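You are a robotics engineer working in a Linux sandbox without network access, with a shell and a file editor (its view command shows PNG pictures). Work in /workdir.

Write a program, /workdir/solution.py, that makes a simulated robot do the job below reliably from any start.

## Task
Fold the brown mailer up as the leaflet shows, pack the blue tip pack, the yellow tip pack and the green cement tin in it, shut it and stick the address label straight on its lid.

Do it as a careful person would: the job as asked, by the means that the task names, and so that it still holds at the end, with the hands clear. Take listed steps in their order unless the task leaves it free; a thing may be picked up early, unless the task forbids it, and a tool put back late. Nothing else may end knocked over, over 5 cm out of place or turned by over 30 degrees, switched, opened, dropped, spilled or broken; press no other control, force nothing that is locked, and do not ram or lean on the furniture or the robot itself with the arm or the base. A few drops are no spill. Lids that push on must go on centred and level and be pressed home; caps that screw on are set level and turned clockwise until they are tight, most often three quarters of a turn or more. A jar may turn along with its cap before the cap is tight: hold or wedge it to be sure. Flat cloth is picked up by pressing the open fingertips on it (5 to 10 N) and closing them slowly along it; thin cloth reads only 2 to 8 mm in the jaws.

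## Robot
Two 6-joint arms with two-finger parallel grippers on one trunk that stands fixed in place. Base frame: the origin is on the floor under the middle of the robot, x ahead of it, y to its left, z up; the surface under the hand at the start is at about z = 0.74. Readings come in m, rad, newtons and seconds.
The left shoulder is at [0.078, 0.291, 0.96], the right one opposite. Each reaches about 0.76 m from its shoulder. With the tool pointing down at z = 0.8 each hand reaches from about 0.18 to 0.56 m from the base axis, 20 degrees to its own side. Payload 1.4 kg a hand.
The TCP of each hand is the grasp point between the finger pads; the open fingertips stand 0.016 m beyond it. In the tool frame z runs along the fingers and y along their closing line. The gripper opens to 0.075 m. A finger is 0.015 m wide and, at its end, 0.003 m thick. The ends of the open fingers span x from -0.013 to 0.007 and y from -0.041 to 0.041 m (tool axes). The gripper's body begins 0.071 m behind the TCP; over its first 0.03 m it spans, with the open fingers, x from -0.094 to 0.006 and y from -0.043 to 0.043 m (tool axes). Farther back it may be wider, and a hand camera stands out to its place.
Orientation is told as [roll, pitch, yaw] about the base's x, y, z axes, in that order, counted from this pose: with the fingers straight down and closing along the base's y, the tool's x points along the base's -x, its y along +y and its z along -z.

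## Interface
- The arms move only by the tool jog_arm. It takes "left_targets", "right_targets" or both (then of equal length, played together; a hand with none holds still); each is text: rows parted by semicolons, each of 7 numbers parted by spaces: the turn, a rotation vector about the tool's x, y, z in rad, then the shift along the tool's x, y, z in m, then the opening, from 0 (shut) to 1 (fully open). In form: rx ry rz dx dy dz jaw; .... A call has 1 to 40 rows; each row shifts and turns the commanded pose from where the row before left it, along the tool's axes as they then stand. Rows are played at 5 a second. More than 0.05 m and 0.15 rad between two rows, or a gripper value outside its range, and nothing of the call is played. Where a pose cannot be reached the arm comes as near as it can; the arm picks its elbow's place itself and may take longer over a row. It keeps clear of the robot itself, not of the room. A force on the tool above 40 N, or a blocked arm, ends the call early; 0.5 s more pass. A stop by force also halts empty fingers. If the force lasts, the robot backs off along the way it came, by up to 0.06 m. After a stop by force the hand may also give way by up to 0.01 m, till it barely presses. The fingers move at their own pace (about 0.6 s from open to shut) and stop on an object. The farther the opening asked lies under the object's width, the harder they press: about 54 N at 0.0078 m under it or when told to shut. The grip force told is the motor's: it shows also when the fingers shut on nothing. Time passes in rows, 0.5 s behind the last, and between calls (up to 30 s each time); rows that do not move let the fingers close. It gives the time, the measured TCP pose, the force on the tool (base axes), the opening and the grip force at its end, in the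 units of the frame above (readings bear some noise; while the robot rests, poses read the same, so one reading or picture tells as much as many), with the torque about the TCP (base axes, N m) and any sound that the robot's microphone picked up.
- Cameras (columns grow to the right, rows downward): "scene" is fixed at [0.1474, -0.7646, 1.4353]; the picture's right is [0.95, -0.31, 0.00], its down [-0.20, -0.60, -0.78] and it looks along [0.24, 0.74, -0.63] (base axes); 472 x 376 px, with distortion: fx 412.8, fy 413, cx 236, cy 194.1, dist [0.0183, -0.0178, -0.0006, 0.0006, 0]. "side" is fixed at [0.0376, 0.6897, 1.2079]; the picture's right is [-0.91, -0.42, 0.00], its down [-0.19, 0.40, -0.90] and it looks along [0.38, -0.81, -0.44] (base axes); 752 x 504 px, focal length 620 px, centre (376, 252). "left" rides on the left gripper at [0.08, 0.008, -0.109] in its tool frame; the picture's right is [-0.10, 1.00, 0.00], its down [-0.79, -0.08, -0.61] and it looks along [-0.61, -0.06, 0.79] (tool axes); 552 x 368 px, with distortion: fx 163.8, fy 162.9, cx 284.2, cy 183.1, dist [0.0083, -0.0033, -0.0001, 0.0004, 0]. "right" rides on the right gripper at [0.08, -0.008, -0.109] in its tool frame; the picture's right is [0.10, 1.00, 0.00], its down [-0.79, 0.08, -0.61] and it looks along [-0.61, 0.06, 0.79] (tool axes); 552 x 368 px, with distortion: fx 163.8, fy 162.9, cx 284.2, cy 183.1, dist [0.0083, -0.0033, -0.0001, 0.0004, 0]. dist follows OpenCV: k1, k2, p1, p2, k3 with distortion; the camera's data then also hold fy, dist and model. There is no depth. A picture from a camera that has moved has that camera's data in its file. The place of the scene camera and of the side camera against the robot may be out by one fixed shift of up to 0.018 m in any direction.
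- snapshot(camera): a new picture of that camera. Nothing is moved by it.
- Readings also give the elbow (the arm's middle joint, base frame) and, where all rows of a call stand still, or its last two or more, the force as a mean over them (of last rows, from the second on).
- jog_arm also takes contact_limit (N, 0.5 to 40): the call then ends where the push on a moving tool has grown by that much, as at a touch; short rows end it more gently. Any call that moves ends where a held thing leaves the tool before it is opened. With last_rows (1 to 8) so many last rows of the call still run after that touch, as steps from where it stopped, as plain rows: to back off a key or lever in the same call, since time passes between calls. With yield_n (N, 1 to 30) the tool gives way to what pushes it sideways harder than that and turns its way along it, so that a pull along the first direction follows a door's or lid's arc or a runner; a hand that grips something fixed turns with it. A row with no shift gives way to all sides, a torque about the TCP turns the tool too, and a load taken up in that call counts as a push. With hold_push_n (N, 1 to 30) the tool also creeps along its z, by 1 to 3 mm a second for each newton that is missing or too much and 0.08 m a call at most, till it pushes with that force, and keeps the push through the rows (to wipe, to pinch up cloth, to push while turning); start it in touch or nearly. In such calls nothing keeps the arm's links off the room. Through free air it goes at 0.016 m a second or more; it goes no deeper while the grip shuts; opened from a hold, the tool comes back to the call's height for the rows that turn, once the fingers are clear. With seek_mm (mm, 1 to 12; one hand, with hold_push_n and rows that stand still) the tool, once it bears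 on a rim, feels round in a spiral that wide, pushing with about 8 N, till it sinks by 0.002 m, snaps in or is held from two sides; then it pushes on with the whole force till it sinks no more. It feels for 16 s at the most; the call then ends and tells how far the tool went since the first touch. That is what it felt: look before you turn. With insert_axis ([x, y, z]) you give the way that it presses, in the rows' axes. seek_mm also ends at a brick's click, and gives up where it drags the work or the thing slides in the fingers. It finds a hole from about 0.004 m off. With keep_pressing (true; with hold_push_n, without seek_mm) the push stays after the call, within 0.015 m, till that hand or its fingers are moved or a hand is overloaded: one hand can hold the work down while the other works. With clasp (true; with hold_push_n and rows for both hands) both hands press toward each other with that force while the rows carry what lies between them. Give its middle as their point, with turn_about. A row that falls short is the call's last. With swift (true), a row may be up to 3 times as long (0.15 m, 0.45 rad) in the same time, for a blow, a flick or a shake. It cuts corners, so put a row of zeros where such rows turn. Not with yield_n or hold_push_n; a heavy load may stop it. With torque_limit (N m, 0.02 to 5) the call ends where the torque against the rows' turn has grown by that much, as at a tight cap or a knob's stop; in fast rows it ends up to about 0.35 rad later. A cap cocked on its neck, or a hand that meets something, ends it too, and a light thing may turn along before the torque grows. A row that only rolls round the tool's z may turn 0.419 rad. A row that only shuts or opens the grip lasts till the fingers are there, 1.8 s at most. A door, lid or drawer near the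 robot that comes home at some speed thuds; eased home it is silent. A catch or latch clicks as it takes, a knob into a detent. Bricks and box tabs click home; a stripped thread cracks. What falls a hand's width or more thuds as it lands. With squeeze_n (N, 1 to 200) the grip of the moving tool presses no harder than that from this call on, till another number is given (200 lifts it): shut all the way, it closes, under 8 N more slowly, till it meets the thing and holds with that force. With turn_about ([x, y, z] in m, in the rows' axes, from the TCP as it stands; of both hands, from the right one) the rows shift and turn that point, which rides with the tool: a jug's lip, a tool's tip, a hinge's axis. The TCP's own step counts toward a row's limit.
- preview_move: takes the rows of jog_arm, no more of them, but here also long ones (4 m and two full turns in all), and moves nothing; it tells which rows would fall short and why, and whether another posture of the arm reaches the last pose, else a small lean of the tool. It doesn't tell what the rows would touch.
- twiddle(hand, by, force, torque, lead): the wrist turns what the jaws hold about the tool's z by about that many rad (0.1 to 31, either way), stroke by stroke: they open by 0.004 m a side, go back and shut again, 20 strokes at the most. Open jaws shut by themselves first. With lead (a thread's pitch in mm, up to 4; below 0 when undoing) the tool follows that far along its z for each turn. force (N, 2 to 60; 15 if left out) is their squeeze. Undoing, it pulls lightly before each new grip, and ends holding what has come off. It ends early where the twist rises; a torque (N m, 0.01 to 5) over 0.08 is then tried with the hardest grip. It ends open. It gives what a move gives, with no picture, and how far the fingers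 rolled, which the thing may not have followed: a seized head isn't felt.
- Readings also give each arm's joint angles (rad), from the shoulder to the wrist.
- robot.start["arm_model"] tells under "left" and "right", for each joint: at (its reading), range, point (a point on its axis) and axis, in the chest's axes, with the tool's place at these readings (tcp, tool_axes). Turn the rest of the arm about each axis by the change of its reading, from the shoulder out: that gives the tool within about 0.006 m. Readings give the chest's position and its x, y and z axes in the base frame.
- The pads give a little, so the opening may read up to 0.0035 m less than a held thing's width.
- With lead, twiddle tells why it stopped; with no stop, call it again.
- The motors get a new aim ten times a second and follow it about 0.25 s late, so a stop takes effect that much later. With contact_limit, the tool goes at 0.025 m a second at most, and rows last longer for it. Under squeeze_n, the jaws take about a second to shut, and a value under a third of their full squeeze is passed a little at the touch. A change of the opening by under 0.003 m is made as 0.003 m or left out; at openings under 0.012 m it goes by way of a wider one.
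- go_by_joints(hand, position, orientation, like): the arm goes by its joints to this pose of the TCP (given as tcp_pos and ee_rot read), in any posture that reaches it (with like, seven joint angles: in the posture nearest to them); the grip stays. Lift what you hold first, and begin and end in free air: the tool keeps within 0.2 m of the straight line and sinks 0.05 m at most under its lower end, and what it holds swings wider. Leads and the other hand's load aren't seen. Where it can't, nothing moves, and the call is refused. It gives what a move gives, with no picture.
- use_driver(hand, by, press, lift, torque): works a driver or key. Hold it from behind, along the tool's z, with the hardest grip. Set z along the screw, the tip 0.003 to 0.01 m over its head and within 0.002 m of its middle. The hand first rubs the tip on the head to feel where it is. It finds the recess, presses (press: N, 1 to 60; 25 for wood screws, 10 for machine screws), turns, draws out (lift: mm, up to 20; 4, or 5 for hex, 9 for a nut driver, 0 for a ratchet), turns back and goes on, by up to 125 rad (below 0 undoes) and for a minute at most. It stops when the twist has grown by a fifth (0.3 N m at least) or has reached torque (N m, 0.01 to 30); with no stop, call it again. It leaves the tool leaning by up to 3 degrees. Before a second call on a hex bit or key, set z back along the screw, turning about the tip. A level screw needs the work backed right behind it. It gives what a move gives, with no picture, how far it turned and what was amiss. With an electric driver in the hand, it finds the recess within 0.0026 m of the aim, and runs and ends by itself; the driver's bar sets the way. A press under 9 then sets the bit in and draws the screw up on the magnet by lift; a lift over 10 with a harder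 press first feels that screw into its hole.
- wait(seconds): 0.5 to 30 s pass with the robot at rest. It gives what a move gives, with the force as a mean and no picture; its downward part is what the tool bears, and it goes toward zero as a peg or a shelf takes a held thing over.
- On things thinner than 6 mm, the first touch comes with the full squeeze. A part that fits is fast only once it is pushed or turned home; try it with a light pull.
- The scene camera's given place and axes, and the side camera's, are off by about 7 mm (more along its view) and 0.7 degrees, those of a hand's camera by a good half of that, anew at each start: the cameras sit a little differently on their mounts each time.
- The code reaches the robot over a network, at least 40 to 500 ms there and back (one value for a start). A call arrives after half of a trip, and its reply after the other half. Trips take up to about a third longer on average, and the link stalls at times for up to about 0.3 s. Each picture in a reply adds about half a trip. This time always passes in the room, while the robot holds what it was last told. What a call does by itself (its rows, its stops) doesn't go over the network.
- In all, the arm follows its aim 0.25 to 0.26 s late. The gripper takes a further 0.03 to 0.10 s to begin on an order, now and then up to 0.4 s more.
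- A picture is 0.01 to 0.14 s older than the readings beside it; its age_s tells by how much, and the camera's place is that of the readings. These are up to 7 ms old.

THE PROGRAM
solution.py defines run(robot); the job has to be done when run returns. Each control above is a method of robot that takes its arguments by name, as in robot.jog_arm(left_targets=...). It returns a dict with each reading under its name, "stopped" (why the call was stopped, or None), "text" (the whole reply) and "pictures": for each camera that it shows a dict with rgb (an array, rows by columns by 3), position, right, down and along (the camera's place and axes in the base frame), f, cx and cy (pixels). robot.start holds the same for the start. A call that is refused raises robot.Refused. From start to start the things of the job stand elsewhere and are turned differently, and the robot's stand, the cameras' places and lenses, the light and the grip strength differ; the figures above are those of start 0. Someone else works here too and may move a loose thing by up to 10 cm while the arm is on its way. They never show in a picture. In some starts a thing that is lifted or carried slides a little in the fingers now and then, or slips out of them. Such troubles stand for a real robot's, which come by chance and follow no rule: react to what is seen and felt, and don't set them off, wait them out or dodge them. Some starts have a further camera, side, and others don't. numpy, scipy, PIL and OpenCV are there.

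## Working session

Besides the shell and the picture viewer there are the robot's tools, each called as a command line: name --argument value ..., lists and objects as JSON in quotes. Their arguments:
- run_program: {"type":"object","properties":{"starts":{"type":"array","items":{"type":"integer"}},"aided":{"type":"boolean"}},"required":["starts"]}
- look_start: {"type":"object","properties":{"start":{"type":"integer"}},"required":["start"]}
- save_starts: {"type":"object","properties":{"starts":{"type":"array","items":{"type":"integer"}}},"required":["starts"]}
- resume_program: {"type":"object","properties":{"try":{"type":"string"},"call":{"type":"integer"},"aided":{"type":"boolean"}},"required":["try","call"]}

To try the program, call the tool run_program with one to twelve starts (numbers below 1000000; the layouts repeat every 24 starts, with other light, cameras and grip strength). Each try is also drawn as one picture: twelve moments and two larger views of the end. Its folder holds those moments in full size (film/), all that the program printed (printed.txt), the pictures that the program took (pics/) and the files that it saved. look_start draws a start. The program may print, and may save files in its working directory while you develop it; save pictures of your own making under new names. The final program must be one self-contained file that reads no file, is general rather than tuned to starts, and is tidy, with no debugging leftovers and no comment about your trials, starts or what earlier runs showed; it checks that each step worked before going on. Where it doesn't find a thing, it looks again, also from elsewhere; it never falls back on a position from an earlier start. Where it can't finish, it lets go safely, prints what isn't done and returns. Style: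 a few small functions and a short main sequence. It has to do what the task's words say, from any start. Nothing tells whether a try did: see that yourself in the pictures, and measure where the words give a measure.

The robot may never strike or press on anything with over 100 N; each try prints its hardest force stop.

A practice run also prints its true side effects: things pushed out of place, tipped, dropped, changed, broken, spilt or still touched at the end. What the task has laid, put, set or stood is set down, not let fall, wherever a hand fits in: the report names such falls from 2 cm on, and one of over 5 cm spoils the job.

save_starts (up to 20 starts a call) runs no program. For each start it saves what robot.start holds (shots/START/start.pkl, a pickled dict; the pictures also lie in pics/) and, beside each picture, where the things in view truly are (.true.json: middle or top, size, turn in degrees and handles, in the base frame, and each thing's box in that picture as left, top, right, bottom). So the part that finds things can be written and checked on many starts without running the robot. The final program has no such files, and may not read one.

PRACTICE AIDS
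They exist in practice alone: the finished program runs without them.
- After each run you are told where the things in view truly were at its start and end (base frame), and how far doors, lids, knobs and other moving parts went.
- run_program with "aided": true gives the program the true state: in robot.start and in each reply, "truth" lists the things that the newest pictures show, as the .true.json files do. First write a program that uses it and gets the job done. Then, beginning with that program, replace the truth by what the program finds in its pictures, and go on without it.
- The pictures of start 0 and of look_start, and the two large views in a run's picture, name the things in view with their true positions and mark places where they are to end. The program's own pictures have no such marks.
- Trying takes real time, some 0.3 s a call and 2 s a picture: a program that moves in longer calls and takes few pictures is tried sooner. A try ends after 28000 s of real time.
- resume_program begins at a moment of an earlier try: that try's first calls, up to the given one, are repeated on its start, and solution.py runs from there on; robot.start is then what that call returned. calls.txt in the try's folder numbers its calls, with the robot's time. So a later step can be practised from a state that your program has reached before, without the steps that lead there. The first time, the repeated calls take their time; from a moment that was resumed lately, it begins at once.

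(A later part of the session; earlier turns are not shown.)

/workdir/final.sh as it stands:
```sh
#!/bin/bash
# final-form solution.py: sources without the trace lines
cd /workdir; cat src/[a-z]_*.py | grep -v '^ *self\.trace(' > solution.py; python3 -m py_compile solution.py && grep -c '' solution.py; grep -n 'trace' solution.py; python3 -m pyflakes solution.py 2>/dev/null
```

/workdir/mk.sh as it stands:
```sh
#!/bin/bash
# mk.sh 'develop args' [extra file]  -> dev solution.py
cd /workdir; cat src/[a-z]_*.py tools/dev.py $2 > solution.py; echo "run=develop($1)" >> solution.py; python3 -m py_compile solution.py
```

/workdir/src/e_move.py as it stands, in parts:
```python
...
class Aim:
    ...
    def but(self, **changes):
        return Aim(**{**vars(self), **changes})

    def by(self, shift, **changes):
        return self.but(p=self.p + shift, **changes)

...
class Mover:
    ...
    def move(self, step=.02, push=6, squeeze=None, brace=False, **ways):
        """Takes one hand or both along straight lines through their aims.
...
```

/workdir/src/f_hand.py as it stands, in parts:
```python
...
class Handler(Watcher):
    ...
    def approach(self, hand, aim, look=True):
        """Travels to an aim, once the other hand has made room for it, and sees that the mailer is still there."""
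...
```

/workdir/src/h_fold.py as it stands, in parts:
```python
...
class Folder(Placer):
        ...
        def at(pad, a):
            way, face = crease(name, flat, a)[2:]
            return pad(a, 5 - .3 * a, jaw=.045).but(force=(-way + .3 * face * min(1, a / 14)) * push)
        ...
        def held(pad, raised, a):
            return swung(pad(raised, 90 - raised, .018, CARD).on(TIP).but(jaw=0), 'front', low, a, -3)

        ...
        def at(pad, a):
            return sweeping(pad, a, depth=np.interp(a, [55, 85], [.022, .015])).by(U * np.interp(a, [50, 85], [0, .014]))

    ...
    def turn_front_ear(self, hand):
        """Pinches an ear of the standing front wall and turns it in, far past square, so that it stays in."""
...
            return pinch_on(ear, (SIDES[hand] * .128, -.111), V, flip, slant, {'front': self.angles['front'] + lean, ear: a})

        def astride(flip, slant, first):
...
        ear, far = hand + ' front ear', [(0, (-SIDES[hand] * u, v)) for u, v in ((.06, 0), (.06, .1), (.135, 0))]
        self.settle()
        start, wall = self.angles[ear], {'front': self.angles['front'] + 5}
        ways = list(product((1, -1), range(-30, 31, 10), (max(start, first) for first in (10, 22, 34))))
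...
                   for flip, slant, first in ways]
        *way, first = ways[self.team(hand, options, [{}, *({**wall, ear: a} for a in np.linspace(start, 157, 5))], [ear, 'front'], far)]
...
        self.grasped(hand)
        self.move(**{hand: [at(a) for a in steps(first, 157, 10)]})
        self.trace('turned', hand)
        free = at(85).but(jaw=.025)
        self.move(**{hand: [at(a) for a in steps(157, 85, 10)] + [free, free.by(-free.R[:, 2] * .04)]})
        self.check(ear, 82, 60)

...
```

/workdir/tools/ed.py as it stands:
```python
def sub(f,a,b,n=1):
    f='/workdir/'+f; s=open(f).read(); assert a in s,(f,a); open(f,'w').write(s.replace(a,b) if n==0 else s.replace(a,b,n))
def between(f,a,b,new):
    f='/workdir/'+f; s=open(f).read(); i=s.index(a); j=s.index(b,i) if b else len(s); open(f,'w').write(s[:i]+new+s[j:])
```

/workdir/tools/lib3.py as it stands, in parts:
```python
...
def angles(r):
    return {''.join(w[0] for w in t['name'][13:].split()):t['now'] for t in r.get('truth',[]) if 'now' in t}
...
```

```bash
cd /workdir && cat > /tmp/e.py <<'E'
from ed import sub
f='src/h_fold.py'
sub(f,'''        def at(flip, slant, a, lean=5):
''','''        def held(flip, slant, a, lean=5):
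''')
sub(f,'''            return at(flip, slant, first).but(p=at(flip, slant, self.angles[ear], 0).p, jaw=.052)
''','''            return held(flip, slant, first).but(p=held(flip, slant, self.angles[ear], 0).p, jaw=.052)
''')
sub(f,'''*(at(flip, slant, a) for a in np.linspace(first, 157, 5))])''','''*(held(flip, slant, a) for a in np.linspace(first, 157, 5))])''')
sub(f,'''        at, astride = partial(at, *way), partial(astride, *way, first)
        self.approach(hand, astride().by(-at(first).R[:, 2] * .04))
        self.move(**{hand: [astride(), at(first)]}, step=.01, squeeze=200)
''','''        at = partial(held, *way)
        self.approach(hand, astride(*way, first).by(-at(first).R[:, 2] * .04))
        self.move(**{hand: [astride(*way, first), at(first)]}, step=.01, squeeze=200)
''')
E
PYTHONPATH=tools python3 /tmp/e.py; cat dry.sh; sed -n '/== 4/,/== 5/p' runs/175_start211/log.txt | cut -c1-130; grep "== 5" runs/175_start*/log.txt
```

```text
#!/bin/bash
export OMP_NUM_THREADS=1 OPENBLAS_NUM_THREADS=1; cd /workdir; timeout 575 python3 tools/dry.py "$1" ${2:-0} 2>&1 | awk '!s[$0]++' | cut -c1-600 | head -40
== 4 stand_front call 79 t 112.6
  pair 0 55 0.72 [26 28 57 184] 1.01 [26 154 149 85] [48]
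  look 81 l q0.99 n153 [390 -29] -92.4 err[0 -1] -0.5 
  look 84 r q1.00 n135 [389 -27] -91.9 err[0 1] -0.0 
  floor 85 r [156 -86 1] d[3 -3 1] F[0 0 -4] w44.6 
  seated 86 r [148 -84 1] d[0 -1 0] F[-7 0 -11] w45.2 
  pried 87 r [126 -84 46] d[-1 -1 1] F[-5 0 -5] w44.9 
  look 91 lrs q0.99 n423 [390 -29] -92.1 err[0 -1] -0.2 rfe23(24)
  pair 0 227 0.27 [13 12 39 80] 1.01 [25 154 17 85] [140]
  look 93 r q0.94 n117 [390 -28] -92.2 err[1 1] -0.3 
  pinch 95 r [119 -96 29] d[2 -1 1] F[-2 0 -3] w2.0 
  swung 96 r [119 -130 49] d[2 0 2] F[-1 0 2] w2.0 
  look 101 lrs q0.93 n355 [389 -28] -92.1 err[-1 0] -0.2 FR18(18)
  pair 7 52 0.66 [24 19 37 258] 0.28 [11 164 25 38] [52]
  look 104 l q0.99 n218 [390 -29] -92.1 err[1 -1] -0.2 
  look 107 r q0.98 n125 [390 -28] -92.0 err[1 0] -0.1 
  follow 85 r [109 -62 59] d[3 1 0] F[-1 2 2] w30.4 
  pinch 114 r [116 -45 62] d[-2 17 2] F[0 0 2] w0.0 
  FAILED 114 the right hand missed its grip
  astray 117 l [-72 17 51] d[3 9 -5] F[-1 -1 1] w39.6 
  anchor 118 left [3 -1 -1] 0.9
  look 123 lrsS q0.97 n981 [408 -26] -81.9 err[-1 0] -0.0 FR28(28)
  look 127 lrsS q0.97 n983 [408 -26] -81.9 err[0 0] 0.0 
  found btp 0.54 [503 200] 97 err [0 1] 0.1
  found ytp 0.37 [635 173] 154 err [2 -2] -20.5
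  found gct 0.35 [621 249] 0 err [-2 1] 63.9
  plan 0.395,-0.030,-90
  pair 1 7 0.64 [23 146 44 29] 1.06 [30 102 13 156] [140]
  look 138 l q0.99 n129 [408 -27] -81.9 err[-1 -1] -0.0 
  look 141 r q0.90 n110 [408 -25] -81.7 err[-1 2] 0.2 
  look 149 lrs q0.98 n438 [399 -28] -86.0 err[0 1] -0.1 
  plan 0.395,-0.030,-90
  pair 1 2 0.66 [23 147 43 30] 0.51 [30 173 15 136] [109]
  look 151 l q0.98 n133 [400 -29] -85.9 err[1 1] 0.0 
  look 154 r q0.99 n106 [400 -30] -86.1 err[1 -1] -0.2 
  look 162 lrs q0.99 n398 [399 -29] -88.4 err[0 1] 0.4 
  plan 0.395,-0.030,-90
  pair 7 52 0.66 [36 39 37 247] 0.25 [11 169 26 39] [52]
  look 164 l q0.98 n199 [398 -30] -88.7 err[0 -1] 0.2 
  look 167 r q0.98 n126 [399 -29] -88.4 err[0 1] 0.5 
  follow 85 r [109 -64 57] d[3 -1 -2] F[0 2 3] w30.4 
  pinch 174 r [116 -47 65] d[-2 14 5] F[0 1 -1] w2.3 
  look 178 lrs q0.98 n498 [409 -29] -82.4 err[-1 0] -0.5 FR39(40) rfe-1(-1)
  pair 17 75 0.29 [46 68 21 164] 0.26 [19 183 23 52] [41]
  look 181 l q0.99 n138 [409 -31] -82.6 err[-1 -1] -0.7 
  look 184 r q0.99 n119 [410 -28] -82.4 err[0 1] -0.5 
  follow 148 r [52 -15 40] d[2 -10 5] F[-2 4 -6] w30.4 
  over 193 r [52 -15 40] d[2 -10 5] F[-2 4 -6] w30.4 
  look 198 lrs q0.99 n383 [410 -29] -82.2 err[0 0] -0.3 FR71(73)
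== 5 turn_front_ear right call 198 t 302.6
runs/175_start173/log.txt:== 5 turn_front_ear right call 191 t 325.9
runs/175_start177/log.txt:== 5 turn_front_ear right call 135 t 203.5
runs/175_start180/log.txt:== 5 turn_front_ear right call 126 t 223.2
runs/175_start204/log.txt:== 5 turn_front_ear right call 126 t 246.4
runs/175_start207/log.txt:== 5 turn_front_ear right call 155 t 222.6
runs/175_start208/log.txt:== 5 turn_front_ear right call 154 t 318.4
runs/175_start211/log.txt:== 5 turn_front_ear right call 198 t 302.6
runs/175_start213/log.txt:== 5 turn_front_ear right call 144 t 232.4
```

```bash
cd /workdir && ./mk.sh "source='175',stage=4,stop=6" && tail -1 solution.py
```

```text
run=develop(source='175',stage=4,stop=6)
```

resume_program --try "175_start204" --call 126 --aided true

```text
start 204: the program ran to its end; ended at 312 s after 24 calls; force stops 0; side effects: parcel right side is still touched; picture: runs/176_start204/film.png
truly, at the start (base frame, m): brown mailer middle [0.434, -0.084, 0.741], turned -81.0 degrees; blue tip pack middle [0.406, 0.234, 0.749], turned 107.0 degrees; brown mailer inside top [0.438, -0.083, 0.743], turned -81.0 degrees; yellow tip pack middle [0.589, 0.239, 0.749], turned 104.0 degrees; green cement tin middle [0.497, 0.234, 0.748], turned -135.0 degrees; address label middle [0.57, -0.384, 0.815], turned -115.0 degrees; brown mailer front wall middle [0.342, -0.098, 0.741], turned to -0.0 degrees (shut 90.0, open 0.0); brown mailer right front ear middle [0.362, -0.217, 0.741], turned to -0.0 degrees (shut 90.0, open 0.0); brown mailer right outer wall middle [0.455, -0.217, 0.741], turned to -0.0 degrees (shut 90.0, open 0.0); brown mailer left front ear middle [0.324, 0.021, 0.741], turned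 to -0.0 degrees (shut 90.0, open 0.0); brown mailer right wall top middle [0.461, -0.256, 0.741], turned to 0.0 degrees (shut 90.0, open 0.0); brown mailer right inner wall middle [0.467, -0.295, 0.741], turned to 0.0 degrees (shut 90.0, open 0.0); brown mailer left outer wall middle [0.412, 0.05, 0.741], turned to -0.0 degrees (shut 90.0, open 0.0); brown mailer back wall middle [0.526, -0.069, 0.741], turned to -0.0 degrees (shut 90.0, open 0.0); brown mailer right back ear middle [0.543, -0.188, 0.741], turned to 0.0 degrees (shut 90.0, open 0.0); brown mailer left wall top middle [0.406, 0.089, 0.741], turned to 0.0 degrees (shut 90.0, open 0.0)
truly, at the end (base frame, m): brown mailer middle [0.418, -0.078, 0.741], turned -78.0 degrees; blue tip pack middle [0.406, 0.234, 0.749], turned 107.0 degrees; brown mailer inside top [0.422, -0.077, 0.743], turned -78.0 degrees; yellow tip pack middle [0.589, 0.239, 0.749], turned 104.0 degrees; green cement tin middle [0.497, 0.234, 0.748], turned -135.0 degrees; address label middle [0.57, -0.384, 0.815], turned -115.0 degrees; brown mailer right outer wall middle [0.445, -0.21, 0.741], turned to -0.0 degrees (shut 90.0, open 0.0); brown mailer right wall top middle [0.454, -0.249, 0.741], turned to 0.1 degrees (shut 90.0, open 0.0); brown mailer right front ear middle [0.397, -0.182, 0.782], turned to 82.6 degrees (shut 90.0, open 0.0); brown mailer left front ear middle [0.357, 0.01, 0.782], turned to 82.5 degrees (shut 90.0, open 0.0); brown mailer right inner wall middle [0.461, -0.287, 0.742], turned to -0.0 degrees (shut 90.0, open 0.0); brown mailer right back ear middle [0.532, -0.177, 0.742], turned to 1.2 degrees (shut 90.0, open 0.0); brown mailer left outer wall middle [0.391, 0.054, 0.741], turned to -0.0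 degrees (shut 90.0, open 0.0); brown mailer front wall middle [0.353, -0.091, 0.776], turned to 73.9 degrees (shut 90.0, open 0.0); brown mailer left wall top middle [0.383, 0.094, 0.742], turned to 0.2 degrees (shut 90.0, open 0.0); brown mailer left inner wall middle [0.375, 0.132, 0.742], turned to -0.0 degrees (shut 90.0, open 0.0)
truly, parts that move: brown mailer front wall turns from 90 (shut) to 0 (open) degrees: -0 at the start, -0 to 137.9 on the way, 73.9 at the end; brown mailer right front ear turns from 90 (shut) to 0 (open) degrees: -0 at the start, -6.6 to 156.7 on the way, 82.6 at the end; brown mailer right outer wall turns from 90 (shut) to 0 (open) degrees: -0 at the start, -0 to 1.1 on the way, -0 at the end; brown mailer left front ear turns from 90 (shut) to 0 (open) degrees: -0 at the start, -5.5 to 156.7 on the way, 82.5 at the end; brown mailer right wall top turns from 90 (shut) to 0 (open) degrees: 0 at the start, 0 to 0.1 on the way, 0.1 at the end; brown mailer right inner wall turns from 90 (shut) to 0 (open) degrees: 0 at the start, 0 to 0 on the way, -0 at the end; brown mailer left outer wall turns from 90 (shut) to 0 (open) degrees: -0 at the start, -0 to 0.1 on the way, -0 at the end; brown mailer back wall turns from 90 (shut) to 0 (open) degrees: -0 at the start, -0 to -0 on the way, 0 at the end
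```

```bash
cd /workdir && cp bak/168/final_solution.py solution.py; cut -c1-130 runs/176_start204/log.txt
```

```text
== 5 turn_front_ear right call 126 t 248.2
  pair 9 60 0.59 [72 83 39 121] 1.06 [27 80 45 99] [50]
  look 129 l q0.97 n159 [405 -71] -79.0 err[1 1] 0.1 
  look 132 r q0.97 n118 [403 -72] -78.9 err[-1 0] 0.1 
  pinch 133 r [126 -62 56] d[-1 1 0] F[0 0 1] w2.0 
  turned 134 r [66 -55 58] d[2 1 0] F[0 0 0] w2.0 
  look 138 lrs q0.98 n507 [405 -72] -79.0 err[0 0] 0.0 rfe83(83)
== 6 turn_front_ear left call 138 t 275.5
  pair 29 113 0.18 [73 67 35 115] 0.23 [22 212 21 25] [63]
  look 141 r q0.95 n213 [404 -70] -79.0 err[-1 2] 0.1 
  look 144 l q0.99 n150 [404 -73] -78.9 err[0 -1] 0.1 
  pinch 145 l [-122 -52 63] d[0 -4 5] F[1 1 -3] w2.3 
  turned 146 l [-62 -56 58] d[3 -2 0] F[0 0 0] w2.3 
  look 150 lrs q0.87 n525 [403 -73] -78.4 err[1 0] -0.3 FR74(74) lfe81(82)
STOP 150
```

```bash
cd /workdir; ./final.sh; mkdir -p bak/177; cp -r src bak/177/; cp solution.py bak/177/final_solution.py; diff bak/168/final_solution.py solution.py
```

```text
2283
1631,1632c1631,1635
<         def at(flip, slant, a):
<             return pinch_on(ear, (SIDES[hand] * .128, -.111), V, flip, slant, {'front': self.angles['front'] + 5, ear: a})
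---
>         def held(flip, slant, a, lean=5):
>             return pinch_on(ear, (SIDES[hand] * .128, -.111), V, flip, slant, {'front': self.angles['front'] + lean, ear: a})
> 
>         def astride(flip, slant, first):
>             return held(flip, slant, first).but(p=held(flip, slant, self.angles[ear], 0).p, jaw=.052)
1637,1642c1640,1645
<         options = [((abs(slant) + first) / 200, [at(flip, slant, a) for a in np.linspace(first, 157, 5)]) for flip, slant, first in ways]
<         *way, first = ways[self.team(hand, options, [{**wall, ear: a} for a in np.linspace(start, 157, 5)], [ear, 'front'], far)]
<         at = partial(at, *way)
<         astride = at(first).but(p=at((start + first) / 2).p, jaw=.045)
<         self.approach(hand, astride.by(-astride.R[:, 2] * .04))
<         self.move(**{hand: [astride, at(first)]}, step=.01, squeeze=200)
---
>         options = [((abs(slant) + first) / 200, [astride(flip, slant, first), *(held(flip, slant, a) for a in np.linspace(first, 157, 5))])
>                    for flip, slant, first in ways]
>         *way, first = ways[self.team(hand, options, [{}, *({**wall, ear: a} for a in np.linspace(start, 157, 5))], [ear, 'front'], far)]
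>         at = partial(held, *way)
>         self.approach(hand, astride(*way, first).by(-at(first).R[:, 2] * .04))
>         self.move(**{hand: [astride(*way, first), at(first)]}, step=.01, squeeze=200)
```

run_program --starts '[228,229,230,231,232,233,234,235,236,237,238,239]'

```text
start 228: the program ran to its end; ended at 979 s after 568 calls; force stops 0; side effects: none; picture: runs/177_start228/film.png
truly, at the start (base frame, m): brown mailer middle [0.434, -0.084, 0.741], turned -81.0 degrees; blue tip pack middle [0.406, 0.233, 0.749], turned 107.0 degrees; brown mailer inside top [0.437, -0.083, 0.743], turned -81.0 degrees; yellow tip pack middle [0.589, 0.238, 0.749], turned 104.0 degrees; green cement tin middle [0.498, 0.234, 0.748], turned -135.0 degrees; address label middle [0.57, -0.384, 0.815], turned -115.0 degrees; brown mailer right front ear middle [0.362, -0.217, 0.741], turned to -0.0 degrees (shut 90.0, open 0.0); brown mailer front wall middle [0.342, -0.098, 0.741], turned to -0.0 degrees (shut 90.0, open 0.0); brown mailer right outer wall middle [0.455, -0.217, 0.741], turned to -0.0 degrees (shut 90.0, open 0.0); brown mailer right wall top middle [0.461, -0.257, 0.741], turned to 0.0 degrees (shut 90.0, open 0.0); brown mailer right inner wall middle [0.467, -0.295, 0.741], turned to 0.0 degrees (shut 90.0, open 0.0); brown mailer right back ear middle [0.543, -0.188, 0.741], turned to 0.0 degrees (shut 90.0, open 0.0); brown mailer back wall middle [0.526, -0.069, 0.741], turned to -0.0 degrees (shut 90.0, open 0.0); brown mailer left front ear middle [0.324, 0.02, 0.741], turned to -0.0 degrees (shut 90.0, open 0.0); brown mailer left outer wall middle [0.412, 0.049, 0.741], turned to -0.0 degrees (shut 90.0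, open 0.0); brown mailer right lid wing middle [0.633, -0.168, 0.741], turned to 0.0 degrees (shut 90.0, open 0.0)
truly, at the end (base frame, m): address label middle [0.438, -0.03, 0.814], turned -92.0 degrees; brown mailer right wall top middle [0.431, -0.102, 0.814], turned to 91.8 degrees (shut 90.0, open 0.0); brown mailer left wall top middle [0.439, 0.088, 0.814], turned to 91.7 degrees (shut 90.0, open 0.0); brown mailer right front ear middle [0.4, -0.101, 0.777], turned to 89.5 degrees (shut 90.0, open 0.0); brown mailer right outer wall middle [0.431, -0.106, 0.778], turned to 89.6 degrees (shut 90.0, open 0.0); brown mailer right lid wing middle [0.434, -0.094, 0.785], turned to 89.2 degrees (shut 90.0, open 0.0); brown mailer right inner wall middle [0.432, -0.098, 0.778], turned to 87.6 degrees (shut 90.0, open 0.0); brown mailer left outer wall middle [0.439, 0.091, 0.778], turned to 89.6 degrees (shut 90.0, open 0.0); brown mailer left lid wing middle [0.441, 0.08, 0.785], turned to 89.2 degrees (shut 90.0, open 0.0); brown mailer left inner wall middle [0.439, 0.084, 0.778], turned to 87.7 degrees (shut 90.0, open 0.0); label feeder middle [0.594, -0.395, 0.777], turned -115.0 degrees; brown mailer lid middle [0.436, -0.007, 0.812], turned to 91.4 degrees (shut 90.0, open 0.0); brown mailer front wall middle [0.378, -0.005, 0.778], turned to 89.3 degrees (shut 90.0, open 0.0); brown mailer tuck flap middle [0.381, -0.005, 0.777], turned to 88.3 degrees (shut 90.0, open 0.0); white dye bottle middle [0.385, -0.63, 0.782], turned -90.0 degrees; brown mailer back wall middle [0.491, -0.009, 0.778], turned to 91.0 degrees (shut 90.0, open 0.0)
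truly, parts that move: brown mailer right front ear turns from 90 (shut) to 0 (open) degrees: -0 at the start, -7.5 to 156.4 on the way, 89.5 at the end; brown mailer front wall turns from 90 (shut) to 0 (open) degrees: -0 at the start, -0 to 138 on the way, 89.3 at the end; brown mailer right outer wall turns from 90 (shut) to 0 (open) degrees: -0 at the start, -0 to 90.4 on the way, 89.6 at the end; brown mailer right wall top turns from 90 (shut) to 0 (open) degrees: 0 at the start, -0.3 to 94.8 on the way, 91.8 at the end; brown mailer right inner wall turns from 90 (shut) to 0 (open) degrees: 0 at the start, 0 to 135.2 on the way, 87.6 at the end; brown mailer right back ear turns from 90 (shut) to 0 (open) degrees: 0 at the start, 0 to 172 on the way, 89.5 at the end; brown mailer back wall turns from 90 (shut) to 0 (open) degrees: -0 at the start, -0 to 91.1 on the way, 91 at the end; brown mailer left front ear turns from 90 (shut) to 0 (open) degrees: -0 at the start, -5.9 to 156.9 on the way, 89.5 at the end

start 229: the program ran to its end; ended at 1212 s after 626 calls; force stops 0; side effects: none; picture: runs/177_start229/film.png
truly, at the start (base frame, m): brown mailer middle [0.393, -0.047, 0.741], turned -57.0 degrees; blue tip pack middle [0.483, 0.269, 0.749], turned 6.0 degrees; brown mailer inside top [0.396, -0.045, 0.743], turned -57.0 degrees; yellow tip pack middle [0.682, 0.187, 0.749], turned -80.0 degrees; green cement tin middle [0.599, 0.243, 0.748], turned -159.0 degrees; address label middle [0.545, -0.369, 0.815], turned -109.0 degrees; brown mailer left inner wall middle [0.276, 0.132, 0.741], turned to 0.0 degrees (shut 90.0, open 0.0); brown mailer left back ear middle [0.404, 0.104, 0.741], turned to 0.0 degrees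 (shut 90.0, open 0.0); brown mailer left wall top middle [0.297, 0.1, 0.741], turned to 0.0 degrees (shut 90.0, open 0.0); brown mailer left outer wall middle [0.319, 0.066, 0.741], turned to -0.0 degrees (shut 90.0, open 0.0); brown mailer left lid wing middle [0.484, 0.149, 0.741], turned to 0.0 degrees (shut 90.0, open 0.0); white dye bottle middle [0.335, -0.58, 0.782], turned -90.0 degrees; brown mailer left front ear middle [0.25, 0.004, 0.741], turned to -0.0 degrees (shut 90.0, open 0.0); brown mailer back wall middle [0.471, 0.004, 0.741], turned to -0.0 degrees (shut 90.0, open 0.0); brown mailer lid middle [0.547, 0.054, 0.741], turned to -0.0 degrees (shut 90.0, open 0.0); dauber brush middle [0.445, -0.58, 0.778], turned 90.0 degrees
truly, at the end (base frame, m): brown mailer middle [0.404, -0.007, 0.741], turned -87.0 degrees; address label middle [0.403, -0.023, 0.815], turned -87.0 degrees; brown mailer right wall top middle [0.408, -0.102, 0.815], turned to 87.7 degrees (shut 90.0, open 0.0); brown mailer left wall top middle [0.399, 0.089, 0.814], turned to 91.0 degrees (shut 90.0, open 0.0); brown mailer right front ear middle [0.377, -0.103, 0.777], turned to 89.5 degrees (shut 90.0, open 0.0); brown mailer right outer wall middle [0.408, -0.105, 0.778], turned to 89.6 degrees (shut 90.0, open 0.0); brown mailer right lid wing middle [0.41, -0.094, 0.785], turned to 89.2 degrees (shut 90.0, open 0.0); brown mailer right inner wall middle [0.408, -0.098, 0.779], turned to 91.7 degrees (shut 90.0, open 0.0); brown mailer left outer wall middle [0.399, 0.092, 0.778], turned to 89.6 degrees (shut 90.0, open 0.0); brown mailer left inner wall middle [0.4, 0.085, 0.778], turned to 88.4 degrees (shut 90.0, open 0.0); label feeder middle [0.569, -0.377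, 0.777], turned -109.0 degrees; brown mailer lid middle [0.404, -0.006, 0.812], turned to 91.4 degrees (shut 90.0, open 0.0); white dye bottle middle [0.335, -0.58, 0.782], turned -90.0 degrees; brown mailer front wall middle [0.347, -0.009, 0.778], turned to 89.3 degrees (shut 90.0, open 0.0); brown mailer tuck flap middle [0.35, -0.009, 0.777], turned to 88.2 degrees (shut 90.0, open 0.0); dauber brush middle [0.445, -0.58, 0.778], turned 90.0 degrees
truly, parts that move: brown mailer left inner wall turns from 90 (shut) to 0 (open) degrees: 0 at the start, 0 to 136.8 on the way, 88.4 at the end; brown mailer left back ear turns from 90 (shut) to 0 (open) degrees: 0 at the start, 0 to 172 on the way, 89.5 at the end; brown mailer left wall top turns from 90 (shut) to 0 (open) degrees: 0 at the start, -0.3 to 94.9 on the way, 91 at the end; brown mailer left outer wall turns from 90 (shut) to 0 (open) degrees: -0 at the start, -0 to 90.4 on the way, 89.6 at the end; brown mailer left lid wing turns from 90 (shut) to 0 (open) degrees: 0 at the start, 0 to 156.8 on the way, 89.2 at the end; brown mailer left front ear turns from 90 (shut) to 0 (open) degrees: -0 at the start, -6.7 to 156.6 on the way, 89.5 at the end; brown mailer back wall turns from 90 (shut) to 0 (open) degrees: -0 at the start, -0 to 91.1 on the way, 91 at the end; brown mailer lid turns from 90 (shut) to 0 (open) degrees: -0 at the start, -0.7 to 91.5 on the way, 91.4 at the end
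Trying again, as the right inner has not stayed up.

start 230: the program ran to its end; ended at 1144 s after 599 calls; force stops 0; side effects: none; picture: runs/177_start230/film.png
truly, at the start (base frame, m): brown mailer middle [0.392, 0.033, 0.741], turned -65.0 degrees; blue tip pack middle [0.456, 0.353, 0.749], turned 115.0 degrees; brown mailer inside top [0.396, 0.035, 0.743], turned -65.0 degrees; yellow tip pack middle [0.653, 0.332, 0.749], turned -21.0 degrees; green cement tin middle [0.76, 0.339, 0.748], turned -170.0 degrees; address label middle [0.599, -0.198, 0.815], turned -81.0 degrees; white dye bottle middle [0.385, -0.48, 0.782], turned -90.0 degrees; brown mailer left inner wall middle [0.303, 0.228, 0.741], turned to 0.0 degrees (shut 90.0, open 0.0); brown mailer left wall top middle [0.319, 0.192, 0.741], turned to 0.0 degrees (shut 90.0, open 0.0); brown mailer left back ear middle [0.425, 0.181, 0.741], turned to 0.0 degrees (shut 90.0, open 0.0); brown mailer left outer wall middle [0.336, 0.156, 0.741], turned to -0.0 degrees (shut 90.0, open 0.0); brown mailer left lid wing middle [0.512, 0.214, 0.741], turned to 0.0 degrees (shut 90.0, open 0.0); brown polish tin middle [0.385, -0.57, 0.757], turned 90.0 degrees; brown mailer left front ear middle [0.259, 0.105, 0.741], turned to -0.0 degrees (shut 90.0, open 0.0); dauber brush middle [0.495, -0.48, 0.778], turned 90.0 degrees; brown mailer back wall middle [0.477, 0.072, 0.741], turned to -0.0 degrees (shut 90.0, open 0.0)
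truly, at the end (base frame, m): address label middle [0.394, -0.027, 0.815], turned -86.0 degrees; brown mailer right wall top middle [0.401, -0.105, 0.814], turned to 91.2 degrees (shut 90.0, open 0.0); brown mailer left wall top middle [0.388, 0.085, 0.815], turned to 89.7 degrees (shut 90.0, open 0.0); white dye bottle middle [0.385, -0.48, 0.782], turned -90.0 degrees; brown mailer right front ear middle [0.369, -0.107, 0.777], turned to 89.5 degrees (shut 90.0, open 0.0); brown mailer right outer wall middle [0.401, -0.108, 0.778], turned to 89.6 degrees (shut 90.0, open 0.0); brown mailer right lid wing middle [0.402, -0.097, 0.785], turned to 89.2 degrees (shut 90.0, open 0.0); brown mailer left outer wall middle [0.388, 0.089, 0.778], turned to 89.6 degrees (shut 90.0, open 0.0); brown mailer right inner wall middle [0.401, -0.101, 0.778], turned to 88.2 degrees (shut 90.0, open 0.0); brown mailer left inner wall middle [0.389, 0.082, 0.779], turned to 89.7 degrees (shut 90.0, open 0.0); dauber brush middle [0.495, -0.48, 0.778], turned 90.0 degrees; brown mailer lid middle [0.395, -0.01, 0.812], turned to 91.4 degrees (shut 90.0, open 0.0); brown mailer front wall middle [0.338, -0.013, 0.778], turned to 89.3 degrees (shut 90.0, open 0.0); brown mailer tuck flap middle [0.341, -0.013, 0.777], turned to 88.2 degrees (shut 90.0, open 0.0); brown polish tin middle [0.385, -0.57, 0.757], turned 90.0 degrees; brown mailer back wall middle [0.45, -0.006, 0.778], turned to 91.0 degrees (shut 90.0, open 0.0)
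truly, parts that move: brown mailer left inner wall turns from 90 (shut) to 0 (open) degrees: 0 at the start, 0 to 137.8 on the way, 89.7 at the end; brown mailer left wall top turns from 90 (shut) to 0 (open) degrees: 0 at the start, -1.4 to 94.9 on the way, 89.7 at the end; brown mailer left back ear turns from 90 (shut) to 0 (open) degrees: 0 at the start, 0 to 172 on the way, 89.5 at the end; brown mailer left outer wall turns from 90 (shut) to 0 (open) degrees: -0 at the start, -0 to 90.5 on the way, 89.6 at the end; brown mailer left lid wing turns from 90 (shut) to 0 (open) degrees: 0 at the start, 0 to 168.7 on the way, 89.2 at the end; brown mailer left front ear turns from 90 (shut) to 0 (open) degrees: -0 at the start, -7.2 to 156.2 on the way, 89.5 at the end; brown mailer back wall turns from 90 (shut) to 0 (open) degrees: -0 at the start, -0 to 91.1 on the way, 91 at the end; brown mailer lid turns from 90 (shut) to 0 (open) degrees: -0 at the start, -1.6 to 91.4 on the way, 91.4 at the end

start 231: the program ran to its end; ended at 1118 s after 692 calls; force stops 0; side effects: none; picture: runs/177_start231/film.png
truly, at the start (base frame, m): brown mailer middle [0.41, -0.036, 0.741], turned -73.0 degrees; blue tip pack middle [0.408, 0.296, 0.749], turned 3.0 degrees; brown mailer inside top [0.414, -0.034, 0.743], turned -73.0 degrees; yellow tip pack middle [0.469, 0.225, 0.749], turned -2.0 degrees; green cement tin middle [0.579, 0.285, 0.748], turned -112.0 degrees; address label middle [0.278, -0.305, 0.815], turned -68.0 degrees; brown mailer front wall middle [0.321, -0.062, 0.741], turned to 0.0 degrees (shut 90.0, open 0.0); brown mailer left front ear middle [0.287, 0.053, 0.741], turned to -0.0 degrees (shut 90.0, open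 0.0); brown mailer right front ear middle [0.357, -0.177, 0.741], turned to -0.0 degrees (shut 90.0, open 0.0); label feeder middle [0.302, -0.296, 0.777], turned -68.0 degrees; brown mailer left outer wall middle [0.371, 0.094, 0.741], turned to -0.0 degrees (shut 90.0, open 0.0); brown mailer right outer wall middle [0.449, -0.165, 0.741], turned to -0.0 degrees (shut 90.0, open 0.0); brown mailer left wall top middle [0.359, 0.132, 0.741], turned to 0.0 degrees (shut 90.0, open 0.0); brown mailer right wall top middle [0.461, -0.203, 0.741], turned to 0.0 degrees (shut 90.0, open 0.0); brown mailer back wall middle [0.499, -0.008, 0.741], turned to -0.0 degrees (shut 90.0, open 0.0); brown mailer left inner wall middle [0.348, 0.169, 0.741], turned to 0.0 degrees (shut 90.0, open 0.0)
truly, at the end (base frame, m): brown mailer middle [0.435, 0.001, 0.741], turned -49.0 degrees; address label middle [0.447, -0.015, 0.815], turned -49.0 degrees; label feeder middle [0.302, -0.296, 0.777], turned -68.0 degrees; brown mailer left wall top middle [0.372, 0.073, 0.814], turned to 90.9 degrees (shut 90.0, open 0.0); brown mailer left outer wall middle [0.37, 0.076, 0.778], turned to 89.6 degrees (shut 90.0, open 0.0); brown mailer left lid wing middle [0.379, 0.069, 0.785], turned to 89.2 degrees (shut 90.0, open 0.0); brown mailer left inner wall middle [0.375, 0.07, 0.778], turned to 88.6 degrees (shut 90.0, open 0.0); brown mailer left front ear middle [0.349, 0.053, 0.777], turned to 89.5 degrees (shut 90.0, open 0.0); brown mailer right front ear middle [0.473, -0.092, 0.777], turned to 89.5 degrees (shut 90.0, open 0.0); white dye bottle middle [0.285, -0.58, 0.782], turned -90.0 degrees; brown mailer front wall middle [0.391, -0.036, 0.778], turned to 89.4 degrees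 (shut 90.0, open 0.0); brown mailer right wall top middle [0.497, -0.071, 0.814], turned to 91.4 degrees (shut 90.0, open 0.0); brown mailer tuck flap middle [0.394, -0.034, 0.777], turned to 88.2 degrees (shut 90.0, open 0.0); dauber brush middle [0.395, -0.58, 0.778], turned 90.0 degrees; brown mailer right lid wing middle [0.493, -0.064, 0.785], turned to 89.2 degrees (shut 90.0, open 0.0); brown mailer right outer wall middle [0.499, -0.074, 0.778], turned to 89.6 degrees (shut 90.0, open 0.0)
truly, parts that move: brown mailer front wall turns from 90 (shut) to 0 (open) degrees: 0 at the start, 0 to 138.6 on the way, 89.4 at the end; brown mailer left front ear turns from 90 (shut) to 0 (open) degrees: -0 at the start, -6.7 to 156.9 on the way, 89.5 at the end; brown mailer right front ear turns from 90 (shut) to 0 (open) degrees: -0 at the start, -8 to 156.7 on the way, 89.5 at the end; brown mailer left outer wall turns from 90 (shut) to 0 (open) degrees: -0 at the start, -0 to 90.4 on the way, 89.6 at the end; brown mailer right outer wall turns from 90 (shut) to 0 (open) degrees: -0 at the start, -0 to 90.4 on the way, 89.6 at the end; brown mailer left wall top turns from 90 (shut) to 0 (open) degrees: 0 at the start, -1.4 to 94.9 on the way, 90.9 at the end; brown mailer right wall top turns from 90 (shut) to 0 (open) degrees: 0 at the start, -1.6 to 94.8 on the way, 91.4 at the end; brown mailer back wall turns from 90 (shut) to 0 (open) degrees: -0 at the start, -0.1 to 91 on the way, 91 at the end

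start 232: the program ran to its end; ended at 1183 s after 621 calls; force stops 0; side effects: none; picture: runs/177_start232/film.png
truly, at the start (base frame, m): brown mailer middle [0.345, 0.038, 0.741], turned -104.0 degrees; blue tip pack middle [0.487, 0.39, 0.749], turned 175.0 degrees; brown mailer inside top [0.349, 0.037, 0.743], turned -104.0 degrees; yellow tip pack middle [0.533, 0.248, 0.749], turned 47.0 degrees; green cement tin middle [0.645, 0.288, 0.748], turned 135.0 degrees; address label middle [0.391, -0.273, 0.815], turned -78.0 degrees; brown mailer left inner wall middle [0.398, 0.245, 0.741], turned to 0.0 degrees (shut 90.0, open 0.0); brown mailer left wall top middle [0.388, 0.207, 0.741], turned to 0.0 degrees (shut 90.0, open 0.0); brown mailer left outer wall middle [0.378, 0.169, 0.741], turned to -0.0 degrees (shut 90.0, open 0.0); brown mailer left front ear middle [0.286, 0.177, 0.741], turned to -0.0 degrees (shut 90.0, open 0.0); brown mailer right front ear middle [0.227, -0.056, 0.741], turned to -0.0 degrees (shut 90.0, open 0.0); brown mailer right outer wall middle [0.312, -0.093, 0.741], turned to -0.0 degrees (shut 90.0, open 0.0); brown mailer right wall top middle [0.302, -0.131, 0.741], turned to 0.0 degrees (shut 90.0, open 0.0); brown mailer front wall middle [0.255, 0.061, 0.741], turned to -0.0 degrees (shut 90.0, open 0.0); brown mailer right inner wall middle [0.292, -0.169, 0.741], turned to 0.0 degrees (shut 90.0, open 0.0); brown mailer left back ear middle [0.463, 0.132, 0.741], turned to 0.0 degrees (shut 90.0, open 0.0)
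truly, at the end (base frame, m): address label middle [0.394, -0.025, 0.815], turned -88.0 degrees; label feeder middle [0.417, -0.268, 0.777], turned -79.0 degrees; white dye bottle middle [0.335, -0.48, 0.782], turned -90.0 degrees; brown mailer right wall top middle [0.4, -0.101, 0.814], turned to 91.8 degrees (shut 90.0, open 0.0); brown mailer left wall top middle [0.392, 0.089, 0.815], turned to 89.5 degrees (shut 90.0, open 0.0); brown mailer right front ear middle [0.368, -0.102, 0.777], turned to 89.5 degrees (shut 90.0, open 0.0); brown mailer right outer wall middle [0.4, -0.104, 0.778], turned to 89.6 degrees (shut 90.0, open 0.0); brown mailer right lid wing middle [0.401, -0.093, 0.785], turned to 89.5 degrees (shut 90.0, open 0.0); brown mailer left outer wall middle [0.392, 0.093, 0.778], turned to 89.6 degrees (shut 90.0, open 0.0); brown mailer right inner wall middle [0.4, -0.097, 0.778], turned to 87.6 degrees (shut 90.0, open 0.0); brown mailer left inner wall middle [0.392, 0.086, 0.779], turned to 90.0 degrees (shut 90.0, open 0.0); dauber brush middle [0.445, -0.48, 0.778], turned 90.0 degrees; brown polish tin middle [0.335, -0.57, 0.757], turned 90.0 degrees; brown mailer lid middle [0.396, -0.006, 0.812], turned to 91.5 degrees (shut 90.0, open 0.0); brown mailer front wall middle [0.339, -0.008, 0.778], turned to 89.4 degrees (shut 90.0, open 0.0); brown mailer tuck flap middle [0.342, -0.008, 0.777], turned to 88.2 degrees (shut 90.0, open 0.0)
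truly, parts that move: brown mailer left inner wall turns from 90 (shut) to 0 (open) degrees: 0 at the start, 0 to 138.5 on the way, 90 at the end; brown mailer left wall top turns from 90 (shut) to 0 (open) degrees: 0 at the start, -3.5 to 94.8 on the way, 89.5 at the end; brown mailer left outer wall turns from 90 (shut) to 0 (open) degrees: -0 at the start, -0 to 90.5 on the way, 89.6 at the end; brown mailer left front ear turns from 90 (shut) to 0 (open) degrees: -0 at the start, -5.9 to 156.7 on the way, 89.5 at the end; brown mailer right front ear turns from 90 (shut) to 0 (open) degrees: -0 at the start, -6.9 to 157.1 on the way, 89.5 at the end; brown mailer right outer wall turns from 90 (shut) to 0 (open) degrees: -0 at the start, -0 to 90.4 on the way, 89.6 at the end; brown mailer right wall top turns from 90 (shut) to 0 (open) degrees: 0 at the start, 0 to 94.9 on the way, 91.8 at the end; brown mailer front wall turns from 90 (shut) to 0 (open) degrees: -0 at the start, -0 to 138.2 on the way, 89.4 at the end
Trying again, as a move was cut short: out of reach.

start 233: the program ran to its end; ended at 978 s after 579 calls; force stops 0; side effects: none; picture: runs/177_start233/film.png
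truly, at the start (base frame, m): brown mailer middle [0.451, 0.073, 0.741], turned -114.0 degrees; blue tip pack middle [0.385, 0.319, 0.749], turned -45.0 degrees; brown mailer inside top [0.454, 0.071, 0.743], turned -114.0 degrees; yellow tip pack middle [0.746, 0.346, 0.749], turned 0.0 degrees; green cement tin middle [0.69, 0.236, 0.748], turned -110.0 degrees; address label middle [0.535, -0.327, 0.815], turned -97.0 degrees; brown mailer right inner wall middle [0.364, -0.123, 0.741], turned to 0.0 degrees (shut 90.0, open 0.0); brown mailer right wall top middle [0.38, -0.087, 0.741], turned to 0.0 degrees (shut 90.0, open 0.0); brown mailer left front ear middle [0.416, 0.22, 0.741], turned to -0.0 degrees (shut 90.0, open 0.0); brown mailer right front ear middle [0.318, 0.0, 0.741], turned to -0.0 degrees (shut 90.0, open 0.0); brown mailer right outer wall middle [0.396, -0.051, 0.741], turned to -0.0 degrees (shut 90.0, open 0.0); brown mailer front wall middle [0.366, 0.11, 0.741], turned to -0.0 degrees (shut 90.0, open 0.0); brown mailer left outer wall middle [0.505, 0.196, 0.741], turned to -0.0 degrees (shut 90.0, open 0.0); brown mailer right back ear middle [0.486, -0.074, 0.741], turned to 0.0 degrees (shut 90.0, open 0.0); brown mailer left wall top middle [0.521, 0.233, 0.741], turned to 0.0 degrees (shut 90.0, open 0.0); brown mailer left inner wall middle [0.537, 0.269, 0.741], turned to 0.0 degrees (shut 90.0, open 0.0)
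truly, at the end (base frame, m): address label middle [0.389, -0.029, 0.815], turned -86.0 degrees; brown mailer right wall top middle [0.394, -0.102, 0.814], turned to 91.9 degrees (shut 90.0, open 0.0); brown mailer left wall top middle [0.383, 0.088, 0.814], turned to 91.7 degrees (shut 90.0, open 0.0); brown mailer right front ear middle [0.363, -0.103, 0.777], turned to 89.5 degrees (shut 90.0, open 0.0); brown mailer right outer wall middle [0.394, -0.105, 0.778], turned to 89.6 degrees (shut 90.0, open 0.0); brown mailer right lid wing middle [0.396, -0.094, 0.785], turned to 89.2 degrees (shut 90.0, open 0.0); brown mailer right inner wall middle [0.394, -0.098, 0.778], turned to 87.5 degrees (shut 90.0, open 0.0); brown mailer left outer wall middle [0.383, 0.092, 0.778], turned to 89.6 degrees (shut 90.0, open 0.0); brown mailer left inner wall middle [0.383, 0.085, 0.778], turned to 87.8 degrees (shut 90.0, open 0.0); white dye bottle middle [0.435, -0.53, 0.782], turned -90.0 degrees; label feeder middle [0.561, -0.33, 0.777], turned -97.0 degrees; brown mailer lid middle [0.389, -0.007, 0.812], turned to 91.4 degrees (shut 90.0, open 0.0); brown mailer front wall middle [0.332, -0.01, 0.778], turned to 89.3 degrees (shut 90.0, open 0.0); brown mailer tuck flap middle [0.335, -0.01, 0.777], turned to 88.3 degrees (shut 90.0, open 0.0); brown mailer back wall middle [0.444, -0.003, 0.778], turned to 91.0 degrees (shut 90.0, open 0.0); dauber brush middle [0.545, -0.53, 0.778], turned 90.0 degrees
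truly, parts that move: brown mailer right inner wall turns from 90 (shut) to 0 (open) degrees: 0 at the start, 0 to 137.7 on the way, 87.5 at the end; brown mailer right wall top turns from 90 (shut) to 0 (open) degrees: 0 at the start, -3.8 to 94.3 on the way, 91.9 at the end; brown mailer left front ear turns from 90 (shut) to 0 (open) degrees: -0 at the start, -5.5 to 156.9 on the way, 89.5 at the end; brown mailer right front ear turns from 90 (shut) to 0 (open) degrees: -0 at the start, -6.4 to 156.6 on the way, 89.5 at the end; brown mailer right outer wall turns from 90 (shut) to 0 (open) degrees: -0 at the start, -0 to 93.2 on the way, 89.6 at the end; brown mailer front wall turns from 90 (shut) to 0 (open) degrees: -0 at the start, -0 to 138.1 on the way, 89.3 at the end; brown mailer left outer wall turns from 90 (shut) to 0 (open) degrees: -0 at the start, -0 to 90.4 on the way, 89.6 at the end; brown mailer right back ear turns from 90 (shut) to 0 (open) degrees: 0 at the start, 0 to 172 on the way, 89.5 at the end

start 234: the program ran to its end; ended at 997 s after 597 calls; force stops 0; side effects: none; picture: runs/177_start234/film.png
truly, at the start (base frame, m): brown mailer middle [0.433, 0.022, 0.741], turned -90.0 degrees; blue tip pack middle [0.573, 0.335, 0.749], turned 121.0 degrees; brown mailer inside top [0.437, 0.021, 0.743], turned -90.0 degrees; yellow tip pack middle [0.604, 0.212, 0.749], turned -170.0 degrees; green cement tin middle [0.695, 0.352, 0.748], turned -35.0 degrees; address label middle [0.474, -0.315, 0.815], turned -78.0 degrees; brown mailer right front ear middle [0.341, -0.098, 0.741], turned to -0.0 degrees (shut 90.0, open 0.0); brown mailer front wall middle [0.341, 0.022, 0.741], turned to -0.0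 degrees (shut 90.0, open 0.0); brown mailer right outer wall middle [0.433, -0.113, 0.741], turned to -0.0 degrees (shut 90.0, open 0.0); brown mailer right wall top middle [0.433, -0.153, 0.741], turned to 0.0 degrees (shut 90.0, open 0.0); brown mailer right inner wall middle [0.432, -0.193, 0.741], turned to 0.0 degrees (shut 90.0, open 0.0); brown mailer left front ear middle [0.342, 0.142, 0.741], turned to -0.0 degrees (shut 90.0, open 0.0); brown mailer right back ear middle [0.524, -0.099, 0.741], turned to 0.0 degrees (shut 90.0, open 0.0); brown mailer back wall middle [0.526, 0.021, 0.741], turned to -0.0 degrees (shut 90.0, open 0.0); brown mailer left outer wall middle [0.434, 0.157, 0.741], turned to -0.0 degrees (shut 90.0, open 0.0); label feeder middle [0.5, -0.31, 0.777], turned -78.0 degrees
truly, at the end (base frame, m): address label middle [0.447, -0.009, 0.815], turned -52.0 degrees; brown mailer left wall top middle [0.375, 0.081, 0.814], turned to 92.1 degrees (shut 90.0, open 0.0); label feeder middle [0.5, -0.31, 0.777], turned -78.0 degrees; brown mailer left outer wall middle [0.373, 0.084, 0.778], turned to 89.6 degrees (shut 90.0, open 0.0); brown mailer left lid wing middle [0.382, 0.076, 0.785], turned to 89.2 degrees (shut 90.0, open 0.0); brown mailer left inner wall middle [0.378, 0.078, 0.778], turned to 87.3 degrees (shut 90.0, open 0.0); brown mailer left front ear middle [0.351, 0.062, 0.777], turned to 89.5 degrees (shut 90.0, open 0.0); white dye bottle middle [0.385, -0.53, 0.782], turned -90.0 degrees; brown mailer right front ear middle [0.468, -0.088, 0.777], turned to 89.5 degrees (shut 90.0, open 0.0); brown mailer right wall top middle [0.493, -0.069, 0.814], turned to 91.8 degrees (shut 90.0, open 0.0); brown mailer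 front wall middle [0.389, -0.029, 0.778], turned to 89.3 degrees (shut 90.0, open 0.0); brown mailer tuck flap middle [0.391, -0.027, 0.777], turned to 88.3 degrees (shut 90.0, open 0.0); brown mailer right lid wing middle [0.489, -0.062, 0.785], turned to 89.2 degrees (shut 90.0, open 0.0); brown mailer right outer wall middle [0.495, -0.072, 0.778], turned to 89.6 degrees (shut 90.0, open 0.0); brown mailer right inner wall middle [0.49, -0.066, 0.778], turned to 87.6 degrees (shut 90.0, open 0.0); brown mailer lid middle [0.434, 0.006, 0.812], turned to 91.4 degrees (shut 90.0, open 0.0)
truly, parts that move: brown mailer right front ear turns from 90 (shut) to 0 (open) degrees: -0 at the start, -5.1 to 156.5 on the way, 89.5 at the end; brown mailer front wall turns from 90 (shut) to 0 (open) degrees: -0 at the start, -0 to 137.3 on the way, 89.3 at the end; brown mailer right outer wall turns from 90 (shut) to 0 (open) degrees: -0 at the start, -0 to 90.4 on the way, 89.6 at the end; brown mailer right wall top turns from 90 (shut) to 0 (open) degrees: 0 at the start, -3.6 to 94.9 on the way, 91.8 at the end; brown mailer right inner wall turns from 90 (shut) to 0 (open) degrees: 0 at the start, 0 to 138.7 on the way, 87.6 at the end; brown mailer left front ear turns from 90 (shut) to 0 (open) degrees: -0 at the start, -4.3 to 156.1 on the way, 89.5 at the end; brown mailer right back ear turns from 90 (shut) to 0 (open) degrees: 0 at the start, 0 to 172 on the way, 89.5 at the end; brown mailer back wall turns from 90 (shut) to 0 (open) degrees: -0 at the start, -0.1 to 91.1 on the way, 91 at the end

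start 235: the program ran to its end; ended at 1040 s after 618 calls; force stops 0; side effects: none; picture: runs/177_start235/film.png
truly, at the start (base frame, m): brown mailer middle [0.344, -0.01, 0.741], turned -103.0 degrees; blue tip pack middle [0.51, 0.196, 0.749], turned 97.0 degrees; brown mailer inside top [0.348, -0.011, 0.743], turned -103.0 degrees; yellow tip pack middle [0.639, 0.159, 0.749], turned -172.0 degrees; green cement tin middle [0.629, 0.245, 0.748], turned -64.0 degrees; address label middle [0.517, -0.43, 0.815], turned -83.0 degrees; brown mailer right outer wall middle [0.314, -0.142, 0.741], turned to -0.0 degrees (shut 90.0, open 0.0); brown mailer right wall top middle [0.305, -0.181, 0.741], turned to 0.0 degrees (shut 90.0, open 0.0); brown mailer right front ear middle [0.228, -0.107, 0.741], turned to -0.0 degrees (shut 90.0, open 0.0); brown mailer right back ear middle [0.407, -0.148, 0.741], turned to 0.0 degrees (shut 90.0, open 0.0); brown mailer right inner wall middle [0.296, -0.219, 0.741], turned to 0.0 degrees (shut 90.0, open 0.0); brown mailer front wall middle [0.254, 0.011, 0.741], turned to -0.0 degrees (shut 90.0, open 0.0); brown mailer back wall middle [0.435, -0.031, 0.741], turned to -0.0 degrees (shut 90.0, open 0.0); brown mailer right lid wing middle [0.498, -0.163, 0.741], turned to 0.0 degrees (shut 90.0, open 0.0); brown mailer lid middle [0.524, -0.052, 0.741], turned to -0.0 degrees (shut 90.0, open 0.0); brown mailer left front ear middle [0.282, 0.127, 0.741], turned to -0.0 degrees (shut 90.0, open 0.0)
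truly, at the end (base frame, m): brown mailer middle [0.436, -0.001, 0.741], turned -48.0 degrees; address label middle [0.451, -0.016, 0.815], turned -48.0 degrees; brown mailer left wall top middle [0.372, 0.07, 0.814], turned to 90.4 degrees (shut 90.0, open 0.0); brown mailer left outer wall middle [0.37, 0.072, 0.778], turned to 89.6 degrees (shut 90.0, open 0.0); brown mailer left lid wing middle [0.379, 0.065, 0.785], turned to 89.2 degrees (shut 90.0, open 0.0); brown mailer left inner wall middle [0.375, 0.067, 0.779], turned to 89.0 degrees (shut 90.0, open 0.0); brown mailer left front ear middle [0.348, 0.049, 0.777], turned to 89.5 degrees (shut 90.0, open 0.0); brown mailer right front ear middle [0.476, -0.093, 0.777], turned to 89.5 degrees (shut 90.0, open 0.0); brown mailer front wall middle [0.393, -0.039, 0.778], turned to 89.3 degrees (shut 90.0, open 0.0); label feeder middle [0.543, -0.427, 0.777], turned -83.0 degrees; brown mailer right wall top middle [0.499, -0.072, 0.814], turned to 90.8 degrees (shut 90.0, open 0.0); brown mailer tuck flap middle [0.396, -0.037, 0.777], turned to 88.3 degrees (shut 90.0, open 0.0); brown mailer right lid wing middle [0.496, -0.065, 0.785], turned to 89.2 degrees (shut 90.0, open 0.0); brown mailer lid middle [0.436, -0.001, 0.812], turned to 91.4 degrees (shut 90.0, open 0.0); brown mailer right outer wall middle [0.502, -0.074, 0.778], turned to 89.6 degrees (shut 90.0, open 0.0); brown mailer right inner wall middle [0.497, -0.069, 0.778], turned to 88.6 degrees (shut 90.0, open 0.0)
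truly, parts that move: brown mailer right outer wall turns from 90 (shut) to 0 (open) degrees: -0 at the start, -0 to 90.4 on the way, 89.6 at the end; brown mailer right wall top turns from 90 (shut) to 0 (open) degrees: 0 at the start, -1.3 to 94.9 on the way, 90.8 at the end; brown mailer right front ear turns from 90 (shut) to 0 (open) degrees: -0 at the start, -9.3 to 155.7 on the way, 89.5 at the end; brown mailer right back ear turns from 90 (shut) to 0 (open) degrees: 0 at the start, 0 to 172 on the way, 89.5 at the end; brown mailer right inner wall turns from 90 (shut) to 0 (open) degrees: 0 at the start, 0 to 134.8 on the way, 88.6 at the end; brown mailer front wall turns from 90 (shut) to 0 (open) degrees: -0 at the start, -0 to 139.8 on the way, 89.3 at the end; brown mailer back wall turns from 90 (shut) to 0 (open) degrees: -0 at the start, -0 to 91.1 on the way, 91 at the end; brown mailer right lid wing turns from 90 (shut) to 0 (open) degrees: 0 at the start, 0 to 162.3 on the way, 89.2 at the end

start 236: the program ran to its end; ended at 1046 s after 586 calls; force stops 0; side effects: none; picture: runs/177_start236/film.png
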